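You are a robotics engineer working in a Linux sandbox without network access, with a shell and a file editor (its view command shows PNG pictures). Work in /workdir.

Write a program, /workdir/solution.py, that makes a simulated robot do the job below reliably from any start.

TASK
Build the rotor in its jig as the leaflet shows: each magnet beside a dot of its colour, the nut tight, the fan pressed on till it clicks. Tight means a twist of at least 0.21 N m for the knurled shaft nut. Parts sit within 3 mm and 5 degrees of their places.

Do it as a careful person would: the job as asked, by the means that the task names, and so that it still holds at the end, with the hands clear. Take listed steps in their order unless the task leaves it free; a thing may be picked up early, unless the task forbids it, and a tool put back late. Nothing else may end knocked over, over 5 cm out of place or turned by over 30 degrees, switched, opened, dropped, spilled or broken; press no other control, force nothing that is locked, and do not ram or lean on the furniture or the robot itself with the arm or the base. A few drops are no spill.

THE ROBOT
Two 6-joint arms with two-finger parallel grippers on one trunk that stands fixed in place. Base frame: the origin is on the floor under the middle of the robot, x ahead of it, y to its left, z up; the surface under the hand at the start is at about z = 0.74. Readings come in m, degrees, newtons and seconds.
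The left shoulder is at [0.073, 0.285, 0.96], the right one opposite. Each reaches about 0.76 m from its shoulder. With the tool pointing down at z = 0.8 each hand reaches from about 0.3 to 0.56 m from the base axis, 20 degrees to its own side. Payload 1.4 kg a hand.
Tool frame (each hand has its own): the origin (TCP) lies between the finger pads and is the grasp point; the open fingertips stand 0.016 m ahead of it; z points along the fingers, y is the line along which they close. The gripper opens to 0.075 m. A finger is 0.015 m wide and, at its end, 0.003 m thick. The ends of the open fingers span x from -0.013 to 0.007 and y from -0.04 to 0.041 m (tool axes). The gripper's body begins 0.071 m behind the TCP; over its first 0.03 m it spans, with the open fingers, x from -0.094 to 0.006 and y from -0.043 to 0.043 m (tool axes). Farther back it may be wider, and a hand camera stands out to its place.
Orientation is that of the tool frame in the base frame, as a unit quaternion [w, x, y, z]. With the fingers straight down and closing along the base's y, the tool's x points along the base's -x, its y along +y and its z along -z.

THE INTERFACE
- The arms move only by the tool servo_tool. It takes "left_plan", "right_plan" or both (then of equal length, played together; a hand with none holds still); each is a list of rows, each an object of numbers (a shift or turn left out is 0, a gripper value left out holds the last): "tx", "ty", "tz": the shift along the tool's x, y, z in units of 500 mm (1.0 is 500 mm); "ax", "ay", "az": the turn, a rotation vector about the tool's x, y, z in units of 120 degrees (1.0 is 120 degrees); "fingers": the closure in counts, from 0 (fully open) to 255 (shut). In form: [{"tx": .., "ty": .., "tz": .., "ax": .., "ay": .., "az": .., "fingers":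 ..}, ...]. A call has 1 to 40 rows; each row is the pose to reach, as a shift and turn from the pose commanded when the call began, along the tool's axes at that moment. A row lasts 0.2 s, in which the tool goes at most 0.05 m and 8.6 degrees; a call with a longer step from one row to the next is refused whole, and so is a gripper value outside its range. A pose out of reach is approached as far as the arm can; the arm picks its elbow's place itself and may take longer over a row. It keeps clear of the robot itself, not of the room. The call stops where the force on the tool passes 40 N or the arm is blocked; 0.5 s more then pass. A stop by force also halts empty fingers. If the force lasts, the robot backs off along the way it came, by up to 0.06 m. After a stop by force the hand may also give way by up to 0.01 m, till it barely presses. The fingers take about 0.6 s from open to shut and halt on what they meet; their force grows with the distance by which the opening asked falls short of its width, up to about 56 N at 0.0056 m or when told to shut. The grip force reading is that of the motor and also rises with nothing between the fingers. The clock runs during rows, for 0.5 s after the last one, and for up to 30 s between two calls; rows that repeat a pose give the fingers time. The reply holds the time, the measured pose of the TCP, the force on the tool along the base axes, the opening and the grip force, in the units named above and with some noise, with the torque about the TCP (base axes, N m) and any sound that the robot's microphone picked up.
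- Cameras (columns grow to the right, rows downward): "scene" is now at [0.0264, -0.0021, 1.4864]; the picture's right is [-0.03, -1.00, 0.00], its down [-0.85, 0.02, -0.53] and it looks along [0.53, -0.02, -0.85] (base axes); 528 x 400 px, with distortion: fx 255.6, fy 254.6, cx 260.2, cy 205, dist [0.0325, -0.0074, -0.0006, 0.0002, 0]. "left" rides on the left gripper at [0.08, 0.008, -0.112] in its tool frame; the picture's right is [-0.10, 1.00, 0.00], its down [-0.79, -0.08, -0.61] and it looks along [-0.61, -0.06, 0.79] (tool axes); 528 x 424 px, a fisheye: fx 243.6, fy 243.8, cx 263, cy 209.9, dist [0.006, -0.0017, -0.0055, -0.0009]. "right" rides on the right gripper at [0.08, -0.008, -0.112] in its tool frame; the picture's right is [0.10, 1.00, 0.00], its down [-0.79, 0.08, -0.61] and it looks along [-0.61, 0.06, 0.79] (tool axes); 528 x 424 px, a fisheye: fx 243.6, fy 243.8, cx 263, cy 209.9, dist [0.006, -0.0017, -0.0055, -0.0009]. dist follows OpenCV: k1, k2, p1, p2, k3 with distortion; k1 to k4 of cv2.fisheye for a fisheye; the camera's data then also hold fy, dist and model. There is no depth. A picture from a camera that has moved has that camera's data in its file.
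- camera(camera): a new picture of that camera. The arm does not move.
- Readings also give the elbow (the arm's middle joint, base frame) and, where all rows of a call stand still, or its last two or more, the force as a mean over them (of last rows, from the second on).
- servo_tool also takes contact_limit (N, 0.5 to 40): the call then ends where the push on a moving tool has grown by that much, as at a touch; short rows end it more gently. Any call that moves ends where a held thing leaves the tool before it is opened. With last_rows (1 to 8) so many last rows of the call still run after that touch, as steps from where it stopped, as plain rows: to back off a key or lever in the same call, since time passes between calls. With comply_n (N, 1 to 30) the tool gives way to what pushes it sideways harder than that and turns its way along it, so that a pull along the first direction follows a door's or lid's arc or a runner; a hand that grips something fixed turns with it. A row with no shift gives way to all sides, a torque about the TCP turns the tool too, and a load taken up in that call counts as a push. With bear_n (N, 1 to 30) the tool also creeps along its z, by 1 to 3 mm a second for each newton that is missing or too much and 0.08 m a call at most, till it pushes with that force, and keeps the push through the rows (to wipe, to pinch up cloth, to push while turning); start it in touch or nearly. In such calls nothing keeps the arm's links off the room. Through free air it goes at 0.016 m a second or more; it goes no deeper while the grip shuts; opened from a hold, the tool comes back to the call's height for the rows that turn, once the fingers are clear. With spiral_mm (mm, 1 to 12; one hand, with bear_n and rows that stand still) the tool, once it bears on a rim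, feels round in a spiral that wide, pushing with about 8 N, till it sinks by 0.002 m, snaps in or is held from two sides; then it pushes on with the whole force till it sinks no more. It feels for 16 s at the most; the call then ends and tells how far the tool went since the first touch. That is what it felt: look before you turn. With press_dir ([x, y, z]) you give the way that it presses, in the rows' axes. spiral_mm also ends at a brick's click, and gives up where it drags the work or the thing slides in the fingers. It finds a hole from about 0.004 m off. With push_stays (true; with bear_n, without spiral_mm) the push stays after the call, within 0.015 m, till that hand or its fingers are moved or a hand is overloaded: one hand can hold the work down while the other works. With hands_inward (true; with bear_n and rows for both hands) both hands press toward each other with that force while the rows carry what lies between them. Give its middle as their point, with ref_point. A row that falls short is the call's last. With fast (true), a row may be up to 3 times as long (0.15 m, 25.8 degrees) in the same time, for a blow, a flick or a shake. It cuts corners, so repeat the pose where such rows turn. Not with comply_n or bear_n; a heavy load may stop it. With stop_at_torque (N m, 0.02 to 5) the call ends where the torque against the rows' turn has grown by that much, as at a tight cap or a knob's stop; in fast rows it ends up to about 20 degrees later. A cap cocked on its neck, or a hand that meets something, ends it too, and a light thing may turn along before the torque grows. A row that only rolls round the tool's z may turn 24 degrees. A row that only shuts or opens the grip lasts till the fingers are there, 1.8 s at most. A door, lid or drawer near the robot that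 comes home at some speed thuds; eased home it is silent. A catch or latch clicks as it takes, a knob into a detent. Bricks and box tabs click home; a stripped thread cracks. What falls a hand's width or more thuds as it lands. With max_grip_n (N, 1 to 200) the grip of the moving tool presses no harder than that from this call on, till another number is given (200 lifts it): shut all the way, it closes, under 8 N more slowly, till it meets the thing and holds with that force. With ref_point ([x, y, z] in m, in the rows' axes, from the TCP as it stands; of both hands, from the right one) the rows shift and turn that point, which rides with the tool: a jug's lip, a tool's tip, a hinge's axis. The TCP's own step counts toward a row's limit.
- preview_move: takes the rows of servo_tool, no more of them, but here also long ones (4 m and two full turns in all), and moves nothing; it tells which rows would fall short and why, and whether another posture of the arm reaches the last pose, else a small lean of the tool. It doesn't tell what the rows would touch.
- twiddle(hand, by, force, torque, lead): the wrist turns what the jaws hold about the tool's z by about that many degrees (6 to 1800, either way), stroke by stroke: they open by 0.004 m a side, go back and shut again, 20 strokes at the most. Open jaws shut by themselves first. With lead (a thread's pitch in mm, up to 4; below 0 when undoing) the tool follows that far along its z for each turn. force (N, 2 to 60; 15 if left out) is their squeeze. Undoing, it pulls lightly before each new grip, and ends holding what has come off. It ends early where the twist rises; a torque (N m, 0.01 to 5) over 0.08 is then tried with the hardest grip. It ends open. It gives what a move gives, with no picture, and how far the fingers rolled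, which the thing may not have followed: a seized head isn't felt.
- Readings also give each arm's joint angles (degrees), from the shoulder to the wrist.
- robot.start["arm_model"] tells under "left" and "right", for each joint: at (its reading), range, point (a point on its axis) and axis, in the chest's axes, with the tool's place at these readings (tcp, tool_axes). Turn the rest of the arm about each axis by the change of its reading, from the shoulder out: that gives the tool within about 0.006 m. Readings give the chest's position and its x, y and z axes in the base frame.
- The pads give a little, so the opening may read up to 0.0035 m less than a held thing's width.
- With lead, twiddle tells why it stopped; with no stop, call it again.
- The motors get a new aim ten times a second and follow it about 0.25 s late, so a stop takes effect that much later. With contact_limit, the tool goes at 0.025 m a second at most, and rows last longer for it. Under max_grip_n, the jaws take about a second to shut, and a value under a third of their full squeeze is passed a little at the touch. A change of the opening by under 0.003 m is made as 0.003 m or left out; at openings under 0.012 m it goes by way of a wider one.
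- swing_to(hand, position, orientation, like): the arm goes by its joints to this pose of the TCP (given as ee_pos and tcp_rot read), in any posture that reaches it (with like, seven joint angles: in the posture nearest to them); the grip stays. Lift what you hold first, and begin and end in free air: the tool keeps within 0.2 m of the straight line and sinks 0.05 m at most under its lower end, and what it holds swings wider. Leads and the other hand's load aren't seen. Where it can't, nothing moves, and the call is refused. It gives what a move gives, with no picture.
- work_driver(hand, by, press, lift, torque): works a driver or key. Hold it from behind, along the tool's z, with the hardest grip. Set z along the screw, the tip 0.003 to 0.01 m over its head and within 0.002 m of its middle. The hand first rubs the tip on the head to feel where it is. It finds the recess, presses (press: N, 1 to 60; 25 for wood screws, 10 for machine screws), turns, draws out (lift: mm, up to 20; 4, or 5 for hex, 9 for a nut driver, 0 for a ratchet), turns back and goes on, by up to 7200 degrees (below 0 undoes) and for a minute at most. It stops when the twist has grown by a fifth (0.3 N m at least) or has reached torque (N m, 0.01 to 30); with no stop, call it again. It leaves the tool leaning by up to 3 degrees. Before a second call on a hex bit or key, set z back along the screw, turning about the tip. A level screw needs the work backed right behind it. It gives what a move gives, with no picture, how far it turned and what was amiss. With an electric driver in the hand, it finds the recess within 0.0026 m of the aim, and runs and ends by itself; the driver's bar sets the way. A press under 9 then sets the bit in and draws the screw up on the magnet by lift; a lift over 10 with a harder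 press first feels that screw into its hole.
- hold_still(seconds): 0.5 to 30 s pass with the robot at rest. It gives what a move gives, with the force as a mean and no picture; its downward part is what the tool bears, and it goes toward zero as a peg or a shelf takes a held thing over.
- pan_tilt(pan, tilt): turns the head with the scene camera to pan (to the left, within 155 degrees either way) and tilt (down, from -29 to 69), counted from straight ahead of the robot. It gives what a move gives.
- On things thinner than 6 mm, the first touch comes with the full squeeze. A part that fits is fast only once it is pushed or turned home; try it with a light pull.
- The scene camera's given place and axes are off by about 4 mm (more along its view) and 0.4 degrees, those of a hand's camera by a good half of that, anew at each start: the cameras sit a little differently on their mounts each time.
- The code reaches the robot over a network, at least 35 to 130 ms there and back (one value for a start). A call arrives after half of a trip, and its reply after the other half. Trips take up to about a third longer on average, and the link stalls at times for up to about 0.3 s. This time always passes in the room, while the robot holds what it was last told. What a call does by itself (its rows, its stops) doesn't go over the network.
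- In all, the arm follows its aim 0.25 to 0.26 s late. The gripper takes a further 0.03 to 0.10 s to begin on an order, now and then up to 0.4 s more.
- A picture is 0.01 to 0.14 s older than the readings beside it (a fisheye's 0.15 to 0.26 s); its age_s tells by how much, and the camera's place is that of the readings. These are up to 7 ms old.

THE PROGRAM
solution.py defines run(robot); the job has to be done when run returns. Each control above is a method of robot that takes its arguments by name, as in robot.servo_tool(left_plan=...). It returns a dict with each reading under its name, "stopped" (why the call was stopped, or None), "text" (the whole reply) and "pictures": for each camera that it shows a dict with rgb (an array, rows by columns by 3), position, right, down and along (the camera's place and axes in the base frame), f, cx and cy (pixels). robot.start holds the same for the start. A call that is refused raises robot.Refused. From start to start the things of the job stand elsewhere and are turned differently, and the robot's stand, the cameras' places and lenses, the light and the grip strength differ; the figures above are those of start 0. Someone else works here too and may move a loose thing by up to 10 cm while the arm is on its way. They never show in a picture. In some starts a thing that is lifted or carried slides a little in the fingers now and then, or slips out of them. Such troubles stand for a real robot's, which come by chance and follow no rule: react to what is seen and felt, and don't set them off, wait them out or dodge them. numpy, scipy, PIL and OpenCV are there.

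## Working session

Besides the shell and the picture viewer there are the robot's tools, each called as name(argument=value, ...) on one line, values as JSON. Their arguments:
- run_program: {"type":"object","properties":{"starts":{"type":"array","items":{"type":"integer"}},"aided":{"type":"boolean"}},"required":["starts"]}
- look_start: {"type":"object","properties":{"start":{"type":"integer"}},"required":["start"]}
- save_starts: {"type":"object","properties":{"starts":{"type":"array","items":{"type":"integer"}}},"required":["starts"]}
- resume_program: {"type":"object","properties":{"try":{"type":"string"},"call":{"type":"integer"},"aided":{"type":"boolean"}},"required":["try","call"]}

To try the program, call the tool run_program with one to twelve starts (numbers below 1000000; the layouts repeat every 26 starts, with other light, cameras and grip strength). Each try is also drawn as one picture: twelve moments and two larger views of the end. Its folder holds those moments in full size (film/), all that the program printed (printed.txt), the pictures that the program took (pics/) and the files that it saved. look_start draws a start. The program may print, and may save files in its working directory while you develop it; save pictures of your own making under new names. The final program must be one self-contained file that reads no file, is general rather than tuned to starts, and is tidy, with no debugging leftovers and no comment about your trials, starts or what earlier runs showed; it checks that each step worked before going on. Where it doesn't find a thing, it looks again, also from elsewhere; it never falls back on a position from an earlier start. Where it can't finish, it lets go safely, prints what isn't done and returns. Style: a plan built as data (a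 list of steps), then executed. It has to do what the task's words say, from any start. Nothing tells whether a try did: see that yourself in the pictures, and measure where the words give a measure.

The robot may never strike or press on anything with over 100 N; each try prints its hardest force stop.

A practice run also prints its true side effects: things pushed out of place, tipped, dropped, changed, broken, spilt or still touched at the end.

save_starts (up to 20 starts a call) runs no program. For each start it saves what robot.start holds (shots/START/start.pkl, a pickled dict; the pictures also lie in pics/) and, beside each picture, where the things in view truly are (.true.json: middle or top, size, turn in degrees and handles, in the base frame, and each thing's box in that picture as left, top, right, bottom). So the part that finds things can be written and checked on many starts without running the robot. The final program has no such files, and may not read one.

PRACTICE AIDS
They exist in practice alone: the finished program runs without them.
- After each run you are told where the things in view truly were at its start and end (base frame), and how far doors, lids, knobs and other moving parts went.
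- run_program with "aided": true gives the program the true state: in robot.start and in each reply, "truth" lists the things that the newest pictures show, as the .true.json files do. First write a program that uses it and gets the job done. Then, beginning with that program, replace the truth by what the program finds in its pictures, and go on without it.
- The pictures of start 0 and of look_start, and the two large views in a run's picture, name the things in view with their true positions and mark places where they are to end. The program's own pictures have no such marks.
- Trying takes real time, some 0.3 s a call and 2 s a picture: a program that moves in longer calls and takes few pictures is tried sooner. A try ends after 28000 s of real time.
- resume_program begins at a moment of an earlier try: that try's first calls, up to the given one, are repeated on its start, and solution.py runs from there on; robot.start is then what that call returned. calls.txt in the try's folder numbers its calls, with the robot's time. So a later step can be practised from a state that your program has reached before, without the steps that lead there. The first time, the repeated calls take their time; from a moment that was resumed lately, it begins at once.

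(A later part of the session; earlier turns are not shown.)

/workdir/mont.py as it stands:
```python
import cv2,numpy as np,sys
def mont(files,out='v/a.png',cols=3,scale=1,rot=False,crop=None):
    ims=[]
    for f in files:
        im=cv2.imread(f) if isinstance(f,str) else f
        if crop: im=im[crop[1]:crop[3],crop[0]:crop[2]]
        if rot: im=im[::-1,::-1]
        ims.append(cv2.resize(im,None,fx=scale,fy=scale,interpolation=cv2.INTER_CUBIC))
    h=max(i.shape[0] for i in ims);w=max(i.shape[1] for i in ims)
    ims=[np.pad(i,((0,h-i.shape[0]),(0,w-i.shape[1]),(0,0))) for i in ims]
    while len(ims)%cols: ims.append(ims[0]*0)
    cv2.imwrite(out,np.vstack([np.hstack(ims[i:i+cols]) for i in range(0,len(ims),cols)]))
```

```bash
cd /workdir && cat src/g_bench.py src/h_hands.py
```

```text
# ---------------------------------------------------------------- looking at the bench

FOUND, PROPPED = spread(15, 15, 0.1, 0.1, 0.1, 6), spread(10, 10, 4, 6, 6, 6)
RESTING = spread(1.5, 1.5, 0.1, 0.1, 0.1, 2)
WOBBLE = spread(0, 0, 0.03, 0.25, 0.25, 0.3)
SLIP = spread(0.06, 0.01, 0.08, 0.04, 0.3, 0.3)
ABOVE, ASIDE = (15 * DEG, 40 * MM, 160 * MM), (25 * DEG, -55 * MM, 140 * MM)   # the tool's pitch, lead and height
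LOOKOUTS = {hand: [pose([x, y * SIDE[hand], z], pointing(heading * DEG * SIDE[hand], pitch * DEG))
                   for x, y, z, heading, pitch in ((0.36, 0.16, 0.97, -15, 10), (0.48, 0.12, 0.93, -30, 25),
                                                   (0.5, 0.33, 0.95, 0, 15))] for hand in HANDS}


class Bench:
    """Keeps track of where everything is."""

    def __init__(self, robot):
        self.rig = Rig(robot)
        self.world, self.arms = self.rig.world, self.rig.arms
        self.part, self.magnets, self.dots, self.rotor, self.picture = {}, [], [], None, None
        self.tried = []

    def look(self, hand, slips=(1,), **options):
        """Take a picture and learn from it; a held part may have shifted in the fingers since the last."""
        self.picture, arm = self.rig.picture(hand), self.arms[hand]
        if self.rotor:
            self.world.doubt(self.rotor, WOBBLE, self.world.pose(self.part["jig"]) @ pose(UP * 27 * MM))
        for slip in slips:
            if arm.held:
                rolls = arm.held.kind not in MAGNETS
                self.world.doubt(arm.held, slip * SLIP * [1, 1, 1, 1, 1, 1 if rolls else 0.1], level_axes(arm.tool))
            shares = self.world.observe(hand, self.picture, **options)
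            if not arm.held or shares.get(arm.held, 0) > GOOD_SHARE:
                break
        return shares

    def sees(self, hand, thing, share=FAIR_SHARE):
        return self.look(hand).get(thing, 0) > share

    def parked(self, hand):
        return np.linalg.norm(gap(self.arms[hand].tool, PARKED[hand])[:3]) < 50 * MM

    def park(self, but=None):
        for hand in HANDS:
            if hand != but and not self.parked(hand):
                self.arms[hand].travel(PARKED[hand])

    def survey(self):
        """Find everything with the head's camera, then learn each arm's errors from its own camera."""
        for thing in list(self.world.things):
            self.world.remove(thing)
        for arm in self.arms.values():
            arm.line(shifted(arm.tool, UP * max(0.97 - arm.tool[2, 3], 0)), 30 * MM)
        self.park()
        self.rig.call("pan_tilt", pan=0, tilt=55)
        picture = self.rig.picture("scene")
        view = self.world.view("scene", picture)
        self.world.add("leaflet", view.leaflet(), RESTING)
        for kinds in (("holder", "jig", "stand"), ("fan", "core", "shaft", "ring", "nut")):
            view.blank(self.world.standing())
            for kind, fit in view.find({kind: LOOKS[kind][:1] for kind in kinds}).items():
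                self.part[kind] = self.world.add(kind, fit.pose if fit.likeness else upright(*BENCH[1], TABLE), FOUND)
                self.part[kind].shapes = LOOKS[kind][0].shapes
        self.world.observe("scene", picture)
        for hand, arm in self.arms.items():
            self.park(but=hand)
            for lookout in LOOKOUTS[hand][:2]:
                arm.travel(lookout)
                self.look(hand, fingers=True)

    def inspect(self, thing, stance=ABOVE, slant=0.0, share=FAIR_SHARE):
        """Look at a thing from near by; gives the view, if it is there."""
        pitch, lead, height = stance
        centre, options = carry(self.world.pose(thing), thing.shapes[0].middle * self.toppled(thing)), []
        for hand in HANDS:
            out = centre - SHOULDER[hand]
            heading = np.arctan2(out[1], out[0]) + slant
            wish = pose([*centre[:2] + polar(lead, heading), TABLE + height], pointing(heading, pitch))
            goal = lifted(hand, wish, centre[2] + 120 * MM if lead > 0 else 0)
            cost = np.linalg.norm(gap(wish, goal)[:2]) + 0.1 * np.linalg.norm(out) + 0.025 * self.parked(hand)
            options.append((cost, hand, goal))
        _, hand, goal = min(options, key=lambda option: option[0])
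        self.park(but=hand)
        if self.arms[hand].width < OPEN - 8 * MM:
            self.arms[hand].grip(OPEN)
        self.arms[hand].travel(goal)
        return self.world.view(hand, self.picture) if self.sees(hand, thing, share) else None

    def overviews(self):
        """Views of the bench from one place after another."""
        self.park()
        yield self.world.view("scene", self.rig.picture("scene"))
        for hand, arm in self.arms.items():
            for lookout in LOOKOUTS[hand]:
                self.park(but=hand)
                arm.travel(lookout)
                self.look(hand)
                yield self.world.view(hand, self.picture)

    def toppled(self, thing):
        return tilt_of(self.world.pose(thing)) > 25 * DEG

    def spot(self, thing, view):
        """Seek a thing in a view, however it may lie; tells whether it was found."""
        if thing.kind in MAGNETS:
            view.blank(self.world.scene(thing, *(self.part[kind] for kind in ("holder", "stand", "jig"))))
            view.keep(thing.kind)
        else:
            view.blank(self.world.scene(thing))
        fit = view.find({thing.kind: LOOKS[thing.kind]})[thing.kind]
        if fit.likeness > 0.4:
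            thing.shapes = fit.shapes
            alone = clearance(carry(fit.pose, cloud(fit.shapes, 3 * MM)), self.world.standing(thing)) > 3 * MM
            self.world.put(thing, fit.pose, FOUND if alone else PROPPED, about=pose(carry(fit.pose, fit.shapes[0].middle)))
        return fit.likeness > 0.4

    def examine(self, thing):
        """See from near by and from several sides how a thing lies; gives the last view, if it is there."""
        return (self.spot(thing, self.inspect(thing, share=-1)) and self.inspect(thing, slant=-40 * DEG)
                and self.inspect(thing, slant=40 * DEG, share=GOOD_SHARE))

    def seek(self, thing):
        """Seek a thing all over the bench; gives a near view of it."""
        for overview in self.overviews():
            view = self.spot(thing, overview) and self.examine(thing)
            if view:
                return view
        raise Trouble(f"the {thing.kind} can't be found")

    def locate(self, thing):
        """Look at a thing from near by, and seek it if it has gone; gives the view."""
        if thing.kind in MAGNETS or self.toppled(thing):
            view = self.examine(thing)
        else:
            thing.shapes = LOOKS[thing.kind][0].shapes
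            self.world.doubt(thing, RESTING)
            view = self.inspect(thing, share=0.85 if thing.kind == "holder" else GOOD_SHARE)
        view = view or self.seek(thing)
        if thing.kind in KEYED and not self.toppled(thing):
            self.read_mark(thing, view)
        return view

    def read_mark(self, thing, view):
        """Find how a shaft or core is turned, from its white mark, and the colours of the core's dots."""
        shapes = core_shapes(["purple"] * 6) if thing.kind == "core" else SHAPES["shaft"]
        yaws = DEG * np.arange(-180, 180, 4)
        for slant in (50 * DEG, -50 * DEG, None):
            at = self.world.pose(thing)[:3, 3]
            misfit = view.choose([[(shapes, upright(*at, yaw))] for yaw in yaws], view.window(shapes, pose(at), 0))
            best = yaws[misfit.argmin()]
            rival = misfit[np.abs(wrap(yaws - best)) > 14 * DEG].min()
            if rival - misfit.min() > 0.1 * (np.median(misfit) - misfit.min()) + 1 or not slant:
                break
            view = self.inspect(thing, slant=slant) or view
        T = upright(*at, best)
        if thing.kind == "core":
            dots = carry(T, np.array([[*polar(DOT_RADIUS, angle), 32] for angle in SLOTS]) * MM)
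            self.dots = ["red" if red - blue > 0.5 else "blue" for red, blue in view.tints(dots)]
            shapes = core_shapes(self.dots)
        thing.shapes = shapes
        self.world.put(thing, T, spread(0.7, 0.7, 0.2, 0.3, 0.3, 3))

    def read_magnets(self):
        """See which pockets of the holder still have a magnet, and of which colour."""
        holder = self.part["holder"]
        while self.magnets:
            self.world.remove(self.magnets.pop())
        view = self.locate(holder)
        seen, holder.shapes = self.world.pose(holder), SHAPES["holder"]
        self.world.put(holder, upright(*seen[:2, 3], TABLE, yaw_of(seen)), spread(0.7, 0.7, 0.1, 0.1, 0.1, 0.7))
        for x, y in POCKETS:
            T = self.world.pose(holder) @ upright(x * MM, y * MM, POCKET_FLOOR, np.pi / 2)
            red, blue = np.median(view.tints(carry(T, np.outer([16, 18, 20], UP) * MM)), axis=0)
            if red > 0.75 or blue > 0.12:
                self.magnets.append(self.world.add("red" if red > 0.75 else "blue", T, spread(0.7, 0.7, 0.1, 0.7, 0.7, 2)))


# ---------------------------------------------------------------- moving parts about

# A part may go to any of several like frames on a carrier. Heights over the frame: where the part is in full view,
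# where it meets the work, where it is let go and where it comes to rest. The fingers open by a share of their room.
Place = namedtuple("Place", "carrier frames show entry free rest opening")
ANY_YAW = [upright(0, 0, 0, yaw) for yaw in FULL_TURN]
# Where to peck, in mm along and across the hand's heading and degrees of twist.
PECKS = [(0, 0, 0), (0, 0, 0), (-1.3, 0, 0), (1.3, 0, 0), (0, 1.2, 4), (0, -1.2, -4), (-2.8, 0, 0), (2.8, 0, 0),
         (0, 0, 9), (0, 0, -9)]
SLOT_PECKS = [(0, 0, 0), (0, 0, 0), (1.2, 0, 0), (-1.3, 0, 0), (0, 0.9, 0), (0, -0.9, 0), (-2.6, 0, 0), (2.4, 0, 0),
              (-1.3, 0.9, 0), (-1.3, -0.9, 0)]
EASY_HOLD = 9


class Handler(Bench):
    """Picks parts up and puts them in places."""

    def origin(self, place):
        return self.world.pose(place.carrier) if place.carrier else pose(UP * TABLE)

    def at(self, place, height, frame=0):
        return self.origin(place) @ shifted(place.frames[frame], UP * height)

    def end(self, place):
        poses = [self.at(place, place.free, frame) for frame in range(len(place.frames))]
        return End(poses, place.show - place.free, place.opening)

    def offset(self, thing, place):
        """Where a thing is, counted from a place."""
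        return carry(inverse(self.origin(place)), self.world.pose(thing)[:3, 3]) - place.frames[0][:3, 3]

    def rise(self, thing):
        """How far a part has to go straight up to come clear of everything."""
        points, scene = carry(self.world.pose(thing), cloud(thing.shapes, 3 * MM)), self.world.standing(thing)
        return next((up for up in MM * np.arange(20, 100, 5) if clearance(points + UP * up, scene) > 8 * MM), 100 * MM)

    def hold_for(self, thing, place, start=None):
        """The easiest hold for taking a part to a place, from where it is or from another place."""
        here = self.end(start) if start else End([self.world.pose(thing)], self.rise(thing), 1)
        return best_hold([here, self.end(place)], GRIPS[thing.kind], self.world.standing(thing), failed=self.tried)

    def stopovers(self, thing, lie=STANDING):
        """Places where a part can be set down, each with a cost: free spots on the bench, and the shaft's stand."""
        scene, wobbly = self.world.standing(thing), thing.kind == "shaft" and lie is STANDING
        grid = [np.array([x, y, 0]) for x in np.arange(0.33, 0.61, 0.03) for y in np.arange(-0.39, 0.4, 0.03)]
        free = [spot for spot in grid if clearance(spot[None] + UP * (TABLE + 3 * MM), scene, 70 * MM) > 60 * MM]
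        places = [(0, Place(self.part["stand"], ANY_YAW, *MM * np.array([40, 28, 12, 6]), 1))] if wobbly else []
        for y in (0, 0.14, -0.14, 0.28, -0.28):
            spot = min(free, key=lambda spot: np.hypot(spot[0] - 0.42, spot[1] - y))
            frames = [shifted(T, spot) @ lie for T in ANY_YAW]
            places.append((20 * wobbly, Place(None, frames, 12 * MM, 0, -2 * MM if lie is STANDING else MM, 0, 1)))
        return places

    def lie_of(self, thing):
        T = self.world.pose(thing)
        return min((look.lie for look in LOOKS[thing.kind]), key=lambda lie: tilt_of(T @ inverse(lie)))

    def bring(self, thing, place):
        """Move a part to its place; where no one grip serves, set it down on the way or draw it nearer."""
        for _ in range(5):
            cost, hold, stop = self.best_way(thing, place)
            if cost == np.inf:
                self.drag(thing)
            else:
                arm = self.pick(thing, hold)
                self.set_down(arm, stop._replace(frames=[stop.frames[hold.picks[1]]]), hold.grip)
                if stop is place:
                    return
            self.locate(thing)
        raise Trouble(f"no grip on the {thing.kind} serves")

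    def best_way(self, thing, place):
        """The cost, the first hold and the first stop of the easiest way to a place; a toppled part is first stood up."""
        lie = self.lie_of(thing)
        goals = [(0, place)] if lie is STANDING else self.stopovers(thing)
        ways = [(cost + hold.cost, hold, goal) for cost, goal in goals for hold in [self.hold_for(thing, goal)]]
        easy = EASY_HOLD * (1 if lie is STANDING else 2)
        for cost, stop in self.stopovers(thing, lie):
            for frames in [[frame] for frame in stop.frames] if thing.kind in KEYED + MAGNETS else [stop.frames]:
                there, room = stop._replace(frames=frames), min(way[0] for way in ways) - 1.3 * easy - cost
                first = self.hold_for(thing, there) if room > 0 else NO_HOLD
                if first.cost < room:
                    second = min(more + self.hold_for(thing, goal, there).cost for more, goal in goals[:2])
                    ways.append((easy + cost + first.cost + min(second, 60), first, there))
        return min(ways, key=lambda way: way[0])

    def approach(self, arm, thing, tool, width):
        """Bring the opened hand to a pose that is given in a thing's axes."""
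        self.park(but=arm.hand)
        arm.grip(width)
        self.tried.append(self.world.pose(thing) @ tool)
        arm.travel(backed(self.tried[-1], RUN_UP))
        for height, tries in ((4 * MM, 1), (0, 8), (0, 0)):
            if not self.sees(arm.hand, thing):
                raise Trouble(f"the {thing.kind} isn't where it was")
            arm.settle(shifted(self.world.pose(thing) @ tool, UP * height), PAD, (0.9 * MM, 0.9 * MM, 0.8 * DEG), tries)

    def pick(self, thing, hold):
        arm = self.arms[hold.hand]
        self.approach(arm, thing, hold.tool, hold.grip.width + hold.grip.room)
        arm.shut_on(hold.grip, thing.kind)
        self.attach(arm, thing)
        self.lift(arm)
        return arm

    def attach(self, arm, thing):
        """The closing fingers centre a part and square it to their pads."""
        tool, T = arm.tool, self.world.pose(thing)
        across, pads = tool[:3, 1], level_axes(tool)
        own = across @ T[:3, :3]
        own = own * (np.abs(own) == np.abs(own).max() if thing.kind in MAGNETS or abs(own[2]) > 0.7 else [1, 1, 0])
        R = turn(np.cross(T[:3, :3] @ unit(own), across)) @ T[:3, :3]
        height = (pads[:3, 3] - T[:3, 3]) @ T[:3, 2]
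        middle = carry(T, UP * height)
        T = pose(middle - across * ((middle - tool[:3, 3]) @ across) - R[:, 2] * height, R)
        self.world.put(thing, T, spread(0.6, 0.3, 0.8, 0.4, 0.7, 0.5 if thing.kind in MAGNETS else 2), arm.hand, pads)
        arm.held, arm.held_width = thing, arm.width

    def lift(self, arm):
        arm.line(shifted(arm.tool, UP * self.rise(arm.held)), 6 * MM)

    def tool_for(self, arm, place, height, dodge=(0, 0, 0)):
        """The tool's pose with the held part at a height over a place, but shifted and twisted by dodge."""
        tool = nudged(self.at(place, height), [0, 0, 0, 0, 0, dodge[2] * DEG]) @ inverse(arm.held.base)
        return shifted(tool, level_axes(tool)[:3, :2] @ dodge[:2] * MM)

    def set_down(self, arm, place, grip):
        thing, twist = arm.held, 0
        arm.travel(self.tool_for(arm, place, place.show))
        if place.carrier:
            twist = self.enter(arm, place)
        else:
            self.sees_held(arm)
            self.line_up(arm, place, place.show)
        self.lower(arm, place, twist)
        if thing.kind == "ring" and abs(place.frames[0][2, 2]) < 0.5:
            self.roll_over(arm)
        self.release(arm, grip.width + place.opening * grip.room)
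        self.world.put(thing, self.at(place, place.rest), RESTING)

    def roll_over(self, arm):
        """Lean a part that can't stand on its rim toward its foot: pressed to the bench, it turns between slack fingers."""
        arm.grip(0, 10)
        pad, foot = carry(arm.tool, PAD), -self.world.pose(arm.held)[:3, 2]
        rotation = turn(0.4 * np.cross(UP, arm.tool[:3, 2])) @ arm.tool[:3, :3]
        pad += (pad[2] - TABLE) * (np.sin(45 * DEG) * foot + (np.cos(45 * DEG) - 1) * UP)
        arm.bear(arm.tool[:3, :3], np.linspace(0, 5, 4))
        arm.follow(along(arm.tool, pose(pad - rotation @ PAD, rotation), 2.5 * MM, 3 * DEG), push=5)
        arm.held.lost = True

    def sees_held(self, arm):
        """See how the held part sits in the fingers, even if it has slid a good way."""
        return self.look(arm.hand, slips=(4, 15, 45)).get(arm.held, 0) > FAIR_SHARE

    def line_up(self, arm, place, height, dodge=(0, 0, 0)):
        """Look and correct till the held part hangs at a height over its place."""
        arm.line(self.tool_for(arm, place, height, dodge), 6 * MM)
        for _ in range(5):
            self.look(arm.hand)
            before = arm.tool
            arm.settle(self.tool_for(arm, place, height, dodge), arm.held.base[:3, 3], (0.6 * MM, 1.3 * MM, 1.2 * DEG))
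            if np.linalg.norm(gap(before, arm.tool)[:3]) < 2 * MM:
                return

    def feel(self, arm, place, height, dodge):
        """Move the held part toward a height, though it may be in touch, and see where it has got to."""
        arm.line(self.tool_for(arm, place, height, dodge), 2.5 * MM)
        self.world.loosen(self.world.play[arm.hand], PLAY)
        self.look(arm.hand, slips=(2,))
        return self.offset(arm.held, place)

    def enter(self, arm, place):
        """Peck at the work till the held part goes on or in; gives the twist with which it did."""
        magnet, seat = arm.held.kind in MAGNETS, place.frames[0][:2, 3]
        short = 0.14 * (np.arccos(-arm.tool[2, 2]) / DEG - 30)   # in a flat hand a magnet slides onward when it meets the rim
        for dodge in np.subtract(SLOT_PECKS, (short, 0, 0)) if magnet else PECKS:
            if self.sees_held(arm):
                self.line_up(arm, place, place.entry + 4 * MM, dodge)
                x, y, z = self.feel(arm, place, place.entry - 4 * MM, dodge)
                if z < place.entry - 1.3 * MM or np.hypot(x, y) < (1.5 if magnet else 3 + np.hypot(*dodge[:2])) * MM:
                    x, y, z = self.feel(arm, place, place.entry - 9 * MM, (-short, 0, 0) if magnet else dodge)
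                    if z < place.entry - 4.5 * MM and np.hypot(*seat + [x, y]) < np.hypot(*seat) + 3.5 * MM:
                        return dodge[2]
                arm.follow(along(arm.tool, self.tool_for(arm, place, place.entry + 6 * MM), 4 * MM, DEG), rest=0)
            arm.line(self.tool_for(arm, place, place.show, dodge))
        self.tried.append(arm.tool)
        raise Trouble(f"the {arm.held.kind} won't go on")

    def lower(self, arm, place, twist):
        """Let the held part down, twisting it where it binds."""
        height = self.offset(arm.held, place)[2]
        while height > place.free + 2 * MM:
            for more in (0, 2, -2) if arm.held.kind in MAGNETS else (0, 4, -4, 9, -9, 15, -15):
                now = self.feel(arm, place, max(height - 10 * MM, place.free - 2 * MM), (0, 0, twist + more))[2]
                if now < max(height - 3 * MM, place.free + 2 * MM):
                    height, twist = now, twist + more
                    break
            else:
                return

    def release(self, arm, opening):
        """Take the strain off the arm, open the fingers and draw back."""
        arm.line(arm.tool)
        self.world.put(arm.held, self.world.pose(arm.held), RESTING)
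        arm.held = None
        arm.grip(opening)
        arm.line(backed(arm.tool, 50 * MM), 8 * MM)

    def tips_on(self, thing, point, width, hands=HANDS, roll=0.0):
        """The easiest hold on a thing that has the fingertips, width apart, just over a point; if rolled, their corner."""
        grip = grip_on(STANDING, 0, 1.5 + 2 * abs(roll), width / MM, 0, 0, ANY_HEADING)
        grip = grip._replace(point=TIP - [0, np.sign(roll) * 2.8 * MM, 0], roll=roll)
        hold = best_hold([End([pose(point)], 5 * MM, 0)], [grip], self.world.standing(thing), hands, self.tried)
        return hold._replace(tool=inverse(self.world.pose(thing)) @ pose(point) @ hold.tool) if hold.hand else hold

    def press(self, thing, hold, pushes, shift=None):
        """Press on a thing with the fingertips, ever harder till just after it snaps; or press and draw it along by shift."""
        if not hold.hand:
            raise Trouble(f"the {thing.kind} is out of reach")
        arm, last = self.arms[hold.hand], 0
        self.approach(arm, thing, hold.tool, hold.grip.width)
        rotation = arm.tool[:3, :3]
        for push in pushes:
            snapped = self.rig.snapped
            arm.bear(rotation, np.linspace(last, push, 4))
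            last = push
            if snapped:
                break
        if shift is not None:
            arm.bear(rotation, np.full(12, last), shift)
        arm.bear(rotation, np.linspace(last, 0, 4))
        arm.line(backed(arm.tool, 50 * MM), 6 * MM)

    def drag(self, thing):
        """Draw a part that can't be gripped where it is into the open, with the fingertips in its bore or behind it."""
        T, scene, options = self.world.pose(thing), self.world.standing(thing), []
        points = carry(T, cloud(thing.shapes, 4 * MM))
        low, high = points.min(0), points.max(0)
        for hand in HANDS:
            way = max((turn(UP * angle * DEG) @ inward(hand, T) for angle in (0, 20, -20, 40, -40, 80, -80)),
                      key=lambda way: min(clearance(points + way * far * MM + UP * 3 * MM, scene, 15 * MM) for far in (20, 55)))
            if thing.kind in ON_RIM and abs(T[2, 2]) > 0.7:
                point = np.r_[T[:2, 3], high[2]] - way * MM
            else:
                point = np.r_[(low + high)[:2] / 2, low[2]] - way * (np.ptp(points @ way) + high[2] - low[2] + 10 * MM) / 2
            options += [(self.tips_on(thing, point, 0, [hand], roll * DEG), way * 55 * MM) for roll in (0, 60, -60)]
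        hold, shift = min(options, key=lambda option: option[0].cost)
        self.press(thing, hold, (3, 6), shift)
        self.world.put(thing, shifted(T, shift), FOUND)

    def let_go(self):
        """After a mishap: set down what is held, and draw the hands back."""
        for hand, arm in self.arms.items():
            if arm.held:
                self.lift(arm)
                tool, scene = inverse(arm.held.base), self.world.standing()
                grip = grip_on(STANDING, 0, 0, arm.width / MM, min(16, (OPEN - arm.width) / MM), 0, ())

                def effort(option):
                    T = self.at(option[1], option[1].free) @ tool
                    return option[0] + strain(hand, T) + crowding(T, grip.width + grip.room, scene)

                places = [(cost + 40 * (look.lie is not STANDING), place._replace(frames=[frame]))
                          for look in LOOKS[arm.held.kind]
                          for cost, place in self.stopovers(arm.held, look.lie) for frame in place.frames]
                self.set_down(arm, min(places, key=effort)[1], grip)
            elif not self.parked(hand):
                arm.grip(min(arm.width + 12 * MM, OPEN))
                arm.line(lifted(hand, backed(arm.tool, 20 * MM), min(arm.tool[2, 3] + 50 * MM, 0.95)), 8 * MM)
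```

```bash
cd /workdir && cat src/i_job.py; cat x2.py; cat devtail.py; cat t43.py
```

```text
# ---------------------------------------------------------------- the job

SEATS = {   # mm over the bench at which a part's foot is in full view, meets the work, is let go and comes to rest
    "shaft": (49.5, 37.5, 22, 17), "core": (141.5, 129.5, 60, 55), "magnet": (122, 87, 72, 55),
    "ring": (141.5, 129.5, 90, 87), "nut": (141.5, 129.5, 112, 107), "fan": (141.5, 129.5, 120, 115),
}
NUT_HOME, FAN_HOME = 100 * MM, 112 * MM
TIGHT = 0.21
WIND_UP = 8 * DEG   # by which the shaft turns along in the jig's socket


class Job(Handler):
    """Each step of the job, and the check that goes with it."""

    twist = 0.0

    def place_of(self, kind):
        frames = [np.eye(4)] if kind in KEYED else ANY_YAW
        return Place(self.rotor or self.part["jig"], frames, *np.array(SEATS[kind]) * MM, 1)

    def join(self, thing, height):
        """From now on count a part as one with the rotor."""
        T = self.world.pose(thing) @ pose(-UP * height)
        self.world.remove(thing)
        self.rotor = self.rotor or self.world.add("rotor", T, RESTING)
        self.rotor.shapes = self.rotor.shapes + [shape.raised(height) for shape in thing.shapes]
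        if thing.kind in KEYED:
            self.world.put(self.rotor, pose([*T[:2, 3], TABLE], T[:3, :3]), spread(0.7, 0.7, 0.3, 0.7, 0.7, 1.5))

    def rests_at(self, kind, height, within):
        """Look from the side whether a part sits on the work at a height."""
        thing, place = self.part[kind], self.place_of(kind)
        before = self.world.pose(thing)
        self.world.put(thing, self.at(place, height), spread(0.7, 0.7, 2.5, 0.7, 0.7, 3))
        if not self.inspect(thing, ASIDE):
            self.world.put(thing, before, spread(2, 2, 4, 1, 1, 3))
            return False
        return self.offset(thing, place)[2] < height + within

    def surveyed(self):
        return bool(self.inspect(self.part["jig"]))

    def mount(self, kind):
        self.rig.snapped = False
        self.locate(self.part[kind])
        self.bring(self.part[kind], self.place_of(kind))

    def mounted(self, kind):
        rest = self.place_of(kind).rest
        there = self.rests_at(kind, rest, 2.5 * MM)
        if there and kind not in ("nut", "fan"):
            self.join(self.part[kind], rest)
        return there

    def slot_place(self, slot):
        frames = [upright(*polar(SLOT_RADIUS * MM, SLOTS[slot]), 0, SLOTS[slot] + flip) for flip in (0, np.pi)]
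        return Place(self.rotor, frames, *np.array(SEATS["magnet"]) * MM, 0.5)

    def insert(self, slot):
        """Put a magnet of the colour of the slot's dot into it: one that has gone astray, else the handiest in the holder."""
        place, colour = self.slot_place(slot), self.dots[slot]
        self.read_magnets()
        stock = [magnet for magnet in self.magnets if magnet.kind == colour]
        if len(stock) < self.dots[slot:].count(colour):
            stock = [self.world.add(colour, upright(*BENCH[1], TABLE), FOUND)]
            self.magnets += stock
            self.seek(stock[0])
        magnet = min(stock, key=lambda magnet: self.hold_for(magnet, place).cost)
        self.bring(magnet, place)
        self.magnets.remove(magnet)
        self.world.remove(magnet)

    def stands_out(self, slot):
        """How far the magnet stands out of a slot; None if there is none."""
        place, colour = self.slot_place(slot), self.dots[slot]
        view = self.inspect(self.rotor, (20 * DEG, -25 * MM, 150 * MM))
        if not view:
            raise Trouble("the rotor can't be seen")
        flush = ([slot_shape(slot, colour).raised(place.rest)], self.world.pose(self.rotor))
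        heights, scene = MM * np.array([0, 3, 6, 10, 14, 18, 23, 28]), self.world.scene()
        scenes = [scene + [flush, (SHAPES[colour], self.at(place, place.rest + height))] for height in heights]
        misfit = view.choose([scene] + scenes, view.window(SHAPES[colour], self.at(place, place.entry - 2 * MM), 2))
        return [None, *heights][misfit.argmin()]

    def inserted(self, slot):
        """Look whether the slot is filled, and push down a magnet that has stuck."""
        place = self.slot_place(slot)
        for _ in range(4):
            height = self.stands_out(slot)
            if not height:
                break
            top = self.at(place, place.entry + height)[:3, 3]
            self.press(self.rotor, self.tips_on(self.rotor, top, 0), (4, 4, 6, 8))
        if height == 0:
            self.rotor.shapes = self.rotor.shapes + [slot_shape(slot, self.dots[slot]).raised(place.rest)]
        return height == 0

    def tighten(self):
        """Run the nut down stroke by stroke till it is tight; then turn the rotor back to the middle of its play."""
        nut, grip = self.part["nut"], GRIPS["nut"][0]._replace(tips=4.7 * MM, force=200)
        hand, pitch, first, last = best_swing(self.world.pose(nut), grip)
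        arm, stations = self.arms[hand], np.linspace(first, last, 7)

        def tool(heading):
            return pose(self.world.pose(nut)[:3, 3]) @ gripping(grip, heading, pitch)

        def swing(start, end):
            arm.follow([tool(heading) for heading in np.linspace(start, end, int(abs(end - start) / (6.5 * DEG)) + 2)[1:]])
            return self.rig.state[hand + "_torque"][2]

        def shut(heading):
            self.world.doubt(nut, spread(0.3, 0.3, 0.7, 0.3, 0.3, 0))
            self.look(hand)
            arm.settle(tool(heading), PAD, (1.3 * MM, 1.1 * MM, 2 * DEG), tries=4)
            arm.shut_on(grip, "nut")

        self.approach(arm, nut, inverse(self.world.pose(nut)) @ tool(first), grip.width + grip.room)
        legs = [(start, end, swing(start, end)) for start, end in zip(stations, stations[1:])]
        end, twists, tight = last, [], False
        for _ in range(45):
            swing(end, first)
            shut(first)
            for count, (start, end, friction) in enumerate(legs):
                twist = swing(start, end) - friction
                twists = twists + [twist] if twist > 0.6 * TIGHT else []
                tight = len(twists) > 1 and twist > 1.55 * TIGHT or len(twists) > 7
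                if tight or min(len(twists), count + 1) > 2:
                    break
            arm.grip(grip.width + grip.room)
            if tight:
                swing(end, end + WIND_UP)
                shut(end + WIND_UP)
                swing(end + WIND_UP, end + 2 * WIND_UP)
                arm.grip(grip.width + grip.room)
                self.twist = max(twists)
                break
        arm.line(backed(arm.tool, 50 * MM), 8 * MM)

    def tightened(self):
        done = self.rests_at("nut", NUT_HOME, 2 * MM) and self.twist >= TIGHT
        if done:
            self.join(self.part["nut"], NUT_HOME)
        return done

    def press_fan(self):
        fan = self.part["fan"]
        self.press(fan, self.tips_on(fan, carry(self.world.pose(fan), UP * 15 * MM), 16 * MM), (6, 12, 17, 22, 27, 32, 36, 36))

    def fan_pressed(self):
        return self.rests_at("fan", FAN_HOME, 2.5 * MM) and self.rig.snapped

    def hands_clear(self):
        return all(self.parked(hand) for hand in HANDS)

    def attempt(self, step):
        """Do a step till its check passes, and put things right after each mishap."""
        self.tried.clear()
        for _ in range(TRIES):
            for action in (step.do, step.check):
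                try:
                    if action(self, *step.arguments) and action is step.check:
                        return True
                except Trouble as trouble:
                    print(f"{step.text}: {trouble}")
                    self.recover()
        return False

    def recover(self):
        for _ in range(3):
            try:
                return self.let_go()
            except Trouble as trouble:
                print(f"letting go: {trouble}")


TRIES = 5
Step = namedtuple("Step", "text do check arguments", defaults=[()])
PLAN = [
    Step("find the jig and the parts", Job.survey, Job.surveyed),
    Step("set the shaft into the jig", Job.mount, Job.mounted, ("shaft",)),
    Step("slide the core onto the shaft", Job.mount, Job.mounted, ("core",)),
    *(Step(f"put a magnet into slot {slot + 1}", Job.insert, Job.inserted, (slot,)) for slot in range(6)),
    Step("lay the end ring on", Job.mount, Job.mounted, ("ring",)),
    Step("set the nut on", Job.mount, Job.mounted, ("nut",)),
    Step("screw the nut tight", Job.tighten, Job.tightened),
    Step("set the fan on", Job.mount, Job.mounted, ("fan",)),
    Step("press the fan home", Job.press_fan, Job.fan_pressed),
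    Step("take the hands clear", Job.park, Job.hands_clear),
]


def run(robot):
    job = Job(robot)
    for number, step in enumerate(PLAN):
        if not job.attempt(step):
            job.attempt(PLAN[-1])
            print("Not done:", "; ".join(step.text for step in PLAN[number:-1]))
            return
    print(f"The rotor is built: the nut took {job.twist:.2f} N m and the fan clicked.")

def topple(job, thing, lie):
    ways = [(h.cost, h, stop) for c, stop in job.stopovers(thing, lie) for h in [job.hold_for(thing, stop)]]
    cost, hold, stop = min(ways, key=lambda w: w[0])
    say('topple', thing.kind, hdesc(hold))
    arm = job.pick(thing, hold)
    job.set_down(arm, stop._replace(frames=[stop.frames[hold.picks[1]]]), hold.grip)
    for stance, slant in ((ABOVE, 0), (ABOVE, -40 * DEG), (ABOVE, 40 * DEG), (ASIDE, 0)): job.inspect(thing, stance, slant)
    say('PIC', thing.kind, now(), desc(job.world.pose(thing)), truth(thing))
def run(robot):
    try:
        job = begin(robot); steps(job, 0, 1)
        fan = job.part['fan']
        if job.world.pose(fan)[0, 3] > 0.76:
            job.locate(fan); job.drag(fan); job.locate(fan); job.best_way(fan, job.place_of('fan'))
        else:
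            for kind in ('fan', 'core', 'nut'):
                try:
                    thing = job.part[kind]; job.locate(thing); job.tried.clear()
                    topple(job, thing, ON_RIM[kind])
                    if kind != 'nut': topple(job, thing, OVERTURNED[kind])
                except Trouble as t: print(kind, t); job.recover()
                except Exception: print(traceback.format_exc())
            job.park(); job.rig.picture('scene')
    except Exception: print(traceback.format_exc())
    dump()


# ======== development harness (not part of the final program)
import pickle, traceback, os, sys, types, io
np.set_printoptions(linewidth=200, precision=2, suppress=True)
def mmdeg(v): return np.asarray(v) * [1e3, 1e3, 1e3, 1 / DEG, 1 / DEG, 1 / DEG]
LOG = []; OUT = []; RESUME = None; STOP = 99
_print = print
def say(*a):
    s = ' '.join(str(x) for x in a); OUT.append(s)
def print(*a):
    say('!!', *a); _print('#%d' % now(), *a)
class Spy:
    def __init__(self, robot): self._r = robot; self.start = robot.start; self.Refused = robot.Refused; self.n = 0
    def __getattr__(self, name):
        def f(**k):
            r = getattr(self._r, name)(**k); self.n += 1
            e = {a: b for a, b in r.items() if a != 'pictures'}
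            if r.get('pictures'):
                e['pictures'] = {c: {**p, 'rgb': cv2.imencode('.png', p['rgb'], [cv2.IMWRITE_PNG_COMPRESSION, 1])[1]} for c, p in r['pictures'].items()}
            LOG.append(('call', self.n, name, k, e))
            if name != 'camera':
                extra = [l for l in r['text'].split('\n') if not l.startswith(('time:', 'left_', 'right_', 'chest', 'head pan', 'left joints allow', 'right joints allow', 'truth'))]
                h = 'left' if 'left_plan' in k else 'right'
                if r['stopped'] or extra or 'max_grip_n' in k or np.linalg.norm(r[h + '_force']) > 15:
                    say(' #%d' % self.n, name, h[0], k.get('max_grip_n', ''), 'F', r[h + '_force'], 'M', r[h + '_torque'], 'w %.1f' % (r[h + '_width'] * 1e3), 'g', r[h + '_gripper_force'], [x[:200] for x in extra])
            return r
        return f
def dump():
    pickle.dump(LOG, open('log.pkl', 'wb')); open('trace.txt', 'w').write('\n'.join(OUT) + '\n')
JOB = [None]
def now(): return JOB[0].rig.robot.n if JOB[0] else 0
def desc(T):
    return '(%.1f %.1f %.1f) tilt %.1f,%.1f yaw %.1f' % (*(T[:3, 3] - [0, 0, TABLE]) * 1e3, T[0, 2] / DEG, T[1, 2] / DEG, yaw_of(T) / DEG)
def wrapm(cls, name, post, pre=None):
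    f = getattr(cls, name)
    def g(self, *a, **k):
        n = now()
        if pre: pre(self, *a, **k)
        r = f(self, *a, **k)
        if post: post(self, r, n, *a, **k)
        return r
    setattr(cls, name, g)
_obs = World.observe
def observe(self, name, picture, **k):
    before = pickle.dumps(self); t = time.process_time()
    r = _obs(self, name, picture, **k)
    LOG.append(('obs', now(), name, k, before, pickle.dumps(self)))
    old = pickle.loads(before)
    if name != 'scene': old.note(name, picture.told @ inverse(MOUNT[name]))
    say(' #%d look %s' % (now(), name[0]), mmdeg(gap(old.tool(name), self.tool(name)))[:3].round(1) if name != 'scene' else '',
          ' '.join(f'{k.kind[:2]}{int(v*100)}' for k, v in r.items()),
          *['held %s %s' % (t.kind, mmdeg(gap(old.pose(o), old.tool(t.hand) @ t.base)).round(1)) for t, o in zip(self.things, old.things) if t.hand])
    return r
World.observe = observe
NAMES = {'shaft': 'collared', 'core': 'core', 'ring': 'ring', 'nut': 'nut', 'fan': 'fan', 'red': 'red m', 'blue': 'blue m', 'holder': 'magnet holder', 'stand': 'shaft holder'}
def truth(thing):
    job = JOB[0]; p = job.world.pose(thing)[:3, 3]
    T = [t for t in job.rig.state.get('truth') or [] if NAMES.get(thing.kind, '?') in t['name']]
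    if not T: return ''
    t = min(T, key=lambda t: np.linalg.norm(np.array(t['centre']) - p))
    return 'TRUE (%d %d %d) tilt %d yaw %d' % (t['centre'][0] * 1e3, t['centre'][1] * 1e3, round((t['foot_top_z'][0] - TABLE) * 1e3), t['tilt'], t['yaw'] + 90)
def hdesc(h, T=None): return '%s cost %.1f w%d pitch %.0f' % (h.hand, h.cost, h.grip.width * 1e3, np.arccos(-h.tool[2, 2]) / DEG) if h.hand else 'none'
wrapm(Arm, "settle", lambda s, r, n, goal, point, within, *a, **k: say(' #%d settle %d' % (now(), now() - n), ((carry(goal, point) - carry(s.tool, point)) * 1e3).round(1), 'bias', mmdeg(s.bias)[:3].round(1)))
wrapm(Arm, 'send', lambda s, r, n, aims, width=None, **k: LOG.append(('aim', now(), s.hand, aims[-1], s.rig.reading(s.hand), s.held and s.held.kind, len(aims))))
wrapm(Arm, 'bear', lambda s, r, n, rot, pushes, *a: say(' #%d bear' % now(), pushes[-1], 'F', s.rig.state[s.hand + '_force'], 'tip', ((carry(s.tool, TIP) - UP * TABLE) * 1e3).round(1)))
wrapm(Bench, 'locate', lambda s, r, n, t: say('located', t.kind, desc(s.world.pose(t)), truth(t), s.dots if t.kind == 'core' else ''))
wrapm(Bench, 'spot', lambda s, r, n, t, v: say('spot', t.kind, r, desc(s.world.pose(t)), truth(t)))
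wrapm(Bench, 'examine', lambda s, r, n, t: say('examined', t.kind, bool(r), desc(s.world.pose(t)), truth(t)))
wrapm(Bench, 'read_magnets', lambda s, r, n: say('magnets', [m.kind for m in s.magnets]))
wrapm(Handler, 'best_way', lambda s, r, n, t, p: say('way', t.kind, '%.1f' % r[0], hdesc(r[1]), 'direct' if r[2] is p else 'via ' + desc(s.at(r[2], 0))))
wrapm(Handler, 'attach', lambda s, r, n, arm, t: say('attached', t.kind, desc(s.world.pose(t)), truth(t)))
wrapm(Handler, 'feel', lambda s, r, n, arm, p, h, d: say('   feel %.1f' % (h * 1e3), d, '->', (r * 1e3).round(1), 'F', s.rig.state[arm.hand + '_force'], truth(arm.held)))
wrapm(Job, 'rests_at', lambda s, r, n, kind, h, w: say('rests', kind, r, (s.offset(s.part[kind], s.place_of(kind)) * 1e3).round(1), truth(s.part[kind])))
wrapm(Job, 'stands_out', lambda s, r, n, slot: say('stands out', slot, r))
def _tw(s, r, n, goals, **k):
    job = JOB[0]
    if job and job.tightening and s.width < 30 * MM: say('   leg M %.2f w %.1f' % (s.rig.state[s.hand + '_torque'][2], s.width * 1e3), truth(job.part['nut'])[5:], yaw_true('collared'))
def yaw_true(name): return [t['yaw'] + 90 for t in JOB[0].rig.state.get('truth') or [] if name in t['name']]
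wrapm(Arm, 'follow', lambda s, r, n, goals, *a, **k: _tw(s, r, n, goals))
Job.tightening = False
def mark(job, tag=''):
    robot = job.rig.robot; job.rig.robot = None; pic = job.picture; job.picture = None; pics = job.rig.state.pop('pictures', None)
    LOG.append(('mark', robot.n, tag, pickle.dumps(job))); job.rig.robot = robot; job.picture = pic
wrapm(Bench, 'look', lambda s, r, n, *a, **k: mark(s, now()))
CLASSES = ('Job', 'Rig', 'World', 'Arm', 'Thing', 'Drum', 'Block', 'Hold', 'Grip', 'End', 'Place', 'Look', 'Fit')
_m = types.ModuleType('sol'); _m.__dict__.update(globals()); sys.modules['sol'] = _m
for _c in CLASSES: globals()[_c].__module__ = 'sol'
def begin(robot, run=None, tag=None):
    sys.modules['sol'] = _m
    robot = Spy(robot); LOG.append(('start', {k: v for k, v in robot.start.items() if k != 'pictures'}))
    if run:
        e = [e for e in pickle.load(open(f'/workdir/runs/{run}/log.pkl', 'rb')) if e[0] == 'mark' and e[2] == tag][-1]
        job = pickle.loads(e[3]); job.rig.robot = robot; robot.n = e[1]; job.rig.take(robot.start)
    else: job = Job(robot)
    JOB[0] = job
    return job
def steps(job, first=0, last=99):
    for number, step in list(enumerate(PLAN))[first:last]:
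        mark(job, 'step%d' % number); say('==== step', number, step.text, 'call', now(), 't', job.rig.state['time'], 'real', time.strftime('%H:%M:%S'))
        job.tightening = number == 11
        if not job.attempt(step):
            job.attempt(PLAN[-1]); print('NOT DONE', step.text); return
    print('done, twist %.2f' % job.twist, 't', job.rig.state['time'])
def run(robot):
    try:
        job = begin(robot, *(RESUME[:2] if RESUME else ()))
        steps(job, RESUME[2] if RESUME else 0, STOP)
    except Exception: print(traceback.format_exc())
    dump()
# planner dry run for toppled things: t43 kind lie n seed
from dev import *
class FR:
    Refused=Exception
    def __init__(s,st): s.start=st
kind=sys.argv[1];lie=globals()[sys.argv[2]];rng=np.random.default_rng(int(sys.argv[4]))
def ds(h,T):
    t=T@h.tool;p=np.arctan2(t[2,0]*-1,-t[2,2])/DEG
    return f"{h.hand[0]}w{h.grip.width*1e3:.0f}c{h.cost:.0f}p{p:.0f}"
for i in range(int(sys.argv[3])):
    s=int(rng.choice([x for x in range(26) if x!=23]));job=Job(FR(start(s)));w=job.world;t0=time.time();out=[]
    for k,T in layout(s):
        t=w.add(k,T,RESTING)
        if k in MAGNETS: job.magnets.append(t)
        else: job.part[k]=t
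    if kind in MAGNETS:
        for k in ('shaft','core'): p=job.place_of(k);w.put(job.part[k],job.at(p,p.rest),RESTING);job.join(job.part[k],p.rest)
        rng.shuffle(job.magnets)
        for m in job.magnets[:rng.integers(0,5)]: w.remove(m)
        t=job.magnets[-1];place=job.slot_place(rng.integers(6))
    else: t=job.part[kind];place=job.place_of(kind)
    p0=w.pose(t)[:3,3]
    while True:
        xy=p0[:2]+rng.normal(size=2)*.04;yaw=rng.uniform(-90,90)*DEG if kind in MAGNETS else rng.uniform(-180,180)*DEG;ok=False
        for z in (0,4.6*MM):
            T=upright(*xy,TABLE+z,yaw)@lie;P=carry(T,cloud(SHAPES[kind],2*MM))
            if clearance(P+UP*.0005,w.standing(t))>0 and (z==0 or clearance(carry(T,UP[None]*.016)*[1,1,0]+UP*(TABLE+.002),w.standing(t))<0): ok=True;break
        if ok: break
    w.put(t,T,RESTING);out.append('(%d,%d,%d) %d'%(*(xy*1e3),z*1e3,yaw/DEG))
    for _ in range(5):
        c,h,stop=job.best_way(t,place)
        if c==np.inf: out.append('DRAG');break
        T0=w.pose(t);T=job.at(stop,stop.rest,h.picks[1]);w.put(t,T,RESTING);out.append(ds(h,T0)+'>'+ds(h,T).split('p')[1]+('' if stop is place else ' STAND' if stop.carrier else ' LIE' if job.toppled(t) else ' UP'))
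        if stop is place: break
    print(s,'%.0fs'%(time.time()-t0),*out,flush=True)
```

```bash
cd /workdir && cat rep.py build.sh tr.sh && cat dev.py && cat t41.py && ls runs | tail -20
```

```text
def rep(f, *pairs):
    s=open('/workdir/src/'+f).read()
    for a,b in zip(pairs[::2],pairs[1::2]):
        assert s.count(a)==1,(f,s.count(a),a)
        s=s.replace(a,b)
    open('/workdir/src/'+f,'w').write(s)
#!/bin/sh
cd /workdir; cat src/*.py devtail.py "$@" > solution.py; python3 -m py_compile solution.py && wc -l solution.py
#!/bin/bash
# tr.sh run a b : trace lines between calls a and b
f=$(ls -d runs/$1 runs/$1* 2>/dev/null | head -1)/trace.txt
awk -v a=$2 -v b=$3 '{ if (match($0,/^ #[0-9]+/)) n=substr($0,3,RLENGTH-2)+0; if (n>=a && n<=b) print }' $f | sed -E 's/ M \[[^]]*\]//; s/servo_tool/st/; s/ bias \[[^]]*\]//; s/ \[\]$//; s/  +/ /g' | cut -c1-${4:-190}
import os
os.environ['OMP_NUM_THREADS']=os.environ['OPENBLAS_NUM_THREADS']='1'
import glob,pickle
for f in sorted(glob.glob('/workdir/src/*.py')): exec(compile(open(f).read(),f,'exec'))
from mont import mont
np.set_printoptions(linewidth=200,precision=2,suppress=True)
def overlay(scene,pic,C,scale=3,bodies=None,spacing=3,gamma=.75):
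    O=Outline(scene,pic,C,[k for k in range(len(scene)) if any(s.outline for s in scene[k][0])] if bodies is None else bodies,spacing)
    im=cv2.resize((255*(pic.rgb/255.)**gamma).astype(np.uint8)[...,::-1],None,fx=scale,fy=scale,interpolation=cv2.INTER_CUBIC)
    for u in pic.pixels(O.ray@C[:3,:3]): cv2.circle(im,(int(round((u[0]+.5)*scale-.5)),int(round((u[1]+.5)*scale-.5))),1 if scale>2 else 0,(255,0,255),-1)
    return im
def start(s): return pickle.load(open(f'/workdir/shots/{s}/start.pkl','rb'))
def readpose(st,h):
    q=st[h+'_tcp_rot'];return pose(st[h+'_ee_pos'],Rotation.from_quat(q[1:]+q[:1]).as_matrix())
KIND={'collared shaft':'shaft','slotted core':'core','brass end ring':'ring','knurled shaft nut':'nut','cooling fan':'fan','magnet holder':'holder','shaft holder':'stand','red magnet':'red','blue magnet':'blue'}
def truthposes(T):
    out=[]
    for t in T:
        k=KIND.get(t['name'])
        if k: out.append((k,upright(*t['centre'][:2],t['foot_top_z'][0],(t['yaw']+(0 if k=='holder' else 90))*DEG)))
    return out
STAND={23:(.605,.19),6:(.655,.19),10:(.655,.29),14:(.605,.19)}
def layout(s):
    import truth
    L=truthposes(truth.things(s%26))
    if not any(k=='stand' for k,T in L): L.append(('stand',upright(*STAND[s%26],TABLE)))
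    S=[T for k,T in L if k=='stand'][0]
    return [('jig',upright(S[0,3]-.07,S[1,3]-.14,TABLE))]+L
def mmdeg(v): return np.asarray(v)*[1e3,1e3,1e3,1/DEG,1/DEG,1/DEG]
def show(w,name,pic,scale=3,**k):
    im=overlay(w.scene(),pic,w.camera(name,pic,w.mean)[0],scale,**k)
    return im if name=='scene' else im[::-1,::-1]
def load(run):
    L=pickle.load(open(f'/workdir/runs/{run}/log.pkl','rb'))
    return L
def unpack(p): return Picture({**p,'rgb':cv2.imdecode(p['rgb'],1)})
import sys,types,io
class U(pickle.Unpickler):
    def find_class(self,m,n): return globals()[n] if m=='sol' else super().find_class(m,n)
def unp(b): return U(io.BytesIO(b)).load()
def looks(run):
    "yield (n,name,options,picture,before,after)"
    pic=None
    for e in load(run):
        if e[0]=='call' and e[4].get('pictures'): pic=e[4]['pictures']
        if e[0]=='obs': yield e[1],e[2],e[3],unpack(pic[e[2]]),e[4],e[5]
def findrun(r):
    return os.path.basename(sorted(glob.glob(f'/workdir/runs/{r}*'))[0])
# finder on toppled things: t41 run kind a b
from dev import *
run,kind,a,b=findrun(sys.argv[1]),sys.argv[2],int(sys.argv[3]),int(sys.argv[4])
NAMES = {'shaft': 'collared', 'core': 'core', 'red': 'red m', 'blue': 'blue m'}
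class FB(Bench):
    def __init__(s,w): s.world=w;s.part={t.kind:t for t in w.things};s.part.setdefault('rotor',None)
tr=None;last=0;ims=[]
for e in load(run):
    if e[0]=='call':
        tr=e[4].get('truth') or tr
        if e[4].get('pictures'): pics=e[4]['pictures']
    if e[0]=='obs' and a<=e[1]<=b and e[1]!=last or e[0]=='call' and a<=e[1]<=b and 'scene' in (e[4].get('pictures') or {}):
        last=e[1];name=e[2] if e[0]=='obs' else 'scene'
        if e[0]=='obs': w=unp(e[5])
        else:
            for h in HANDS: w.note(h,PARKED[h])
        if any(t.hand for t in w.things): continue
        pic=unpack(pics[name]);v=w.view(name,pic)
        if name!='scene' and v.eye[2]<TABLE+.2: continue
        T=[t for t in tr if NAMES[kind] in t['name'] and t['tilt']>20]
        if not T: continue
        t=[t for t in w.things if t.kind==kind]
        t=t[-1] if t else w.add(kind,pose(UP),FOUND)
        t0=time.time();B=FB(w);fits=[];f0=View.find
        def f(s,l): r=f0(s,l);fits.append(r[kind]);return r
        View.find=f;ok=B.spot(t,v);View.find=f0
        P=w.pose(t);mid=carry(P,UP*(.057 if kind=='shaft' else .016));T=T[0]
        print(e[1],name,ok,'%.2f'%fits[0].likeness,'tilt %.0f'%(tilt_of(P)/DEG),'x-up %.0f'%P[2,0],'axis %.0f'%(np.arctan2(-P[1,2],-P[0,2])/DEG),(mid-T['centre'])*1e3,'propped' if w.cover[t.states,t.states][2,2]>1e-5 else '','| true',T['tilt'],T['yaw'],np.array(T['centre'])*1e3,'%.1fs'%(time.time()-t0))
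        if len(ims)<12:
            u=v.pixel(np.array(T['centre']));k=w.things.index(t);sc=3 if kind in MAGNETS else 2
            im=cv2.getRectSubPix(overlay(w.scene(),pic,v.camera,sc,bodies=[k]),(240,240),(int(u[0]*sc),int(u[1]*sc)));im=np.ascontiguousarray(im if name=='scene' else im[::-1,::-1]);cv2.putText(im,'%d %s'%(e[1],name),(5,20),0,.6,(0,255,255),2);ims.append(im)
mont(ims,'v/a.png',cols=6)
036_start5
036_start6
036_start7
036_start8
036_start9
037_start1
037_start11
037_start12
037_start13
037_start14
037_start15
037_start18
037_start2
037_start3
037_start6
037_start7
037_start9
038_start1
038_start13
038_start9
```

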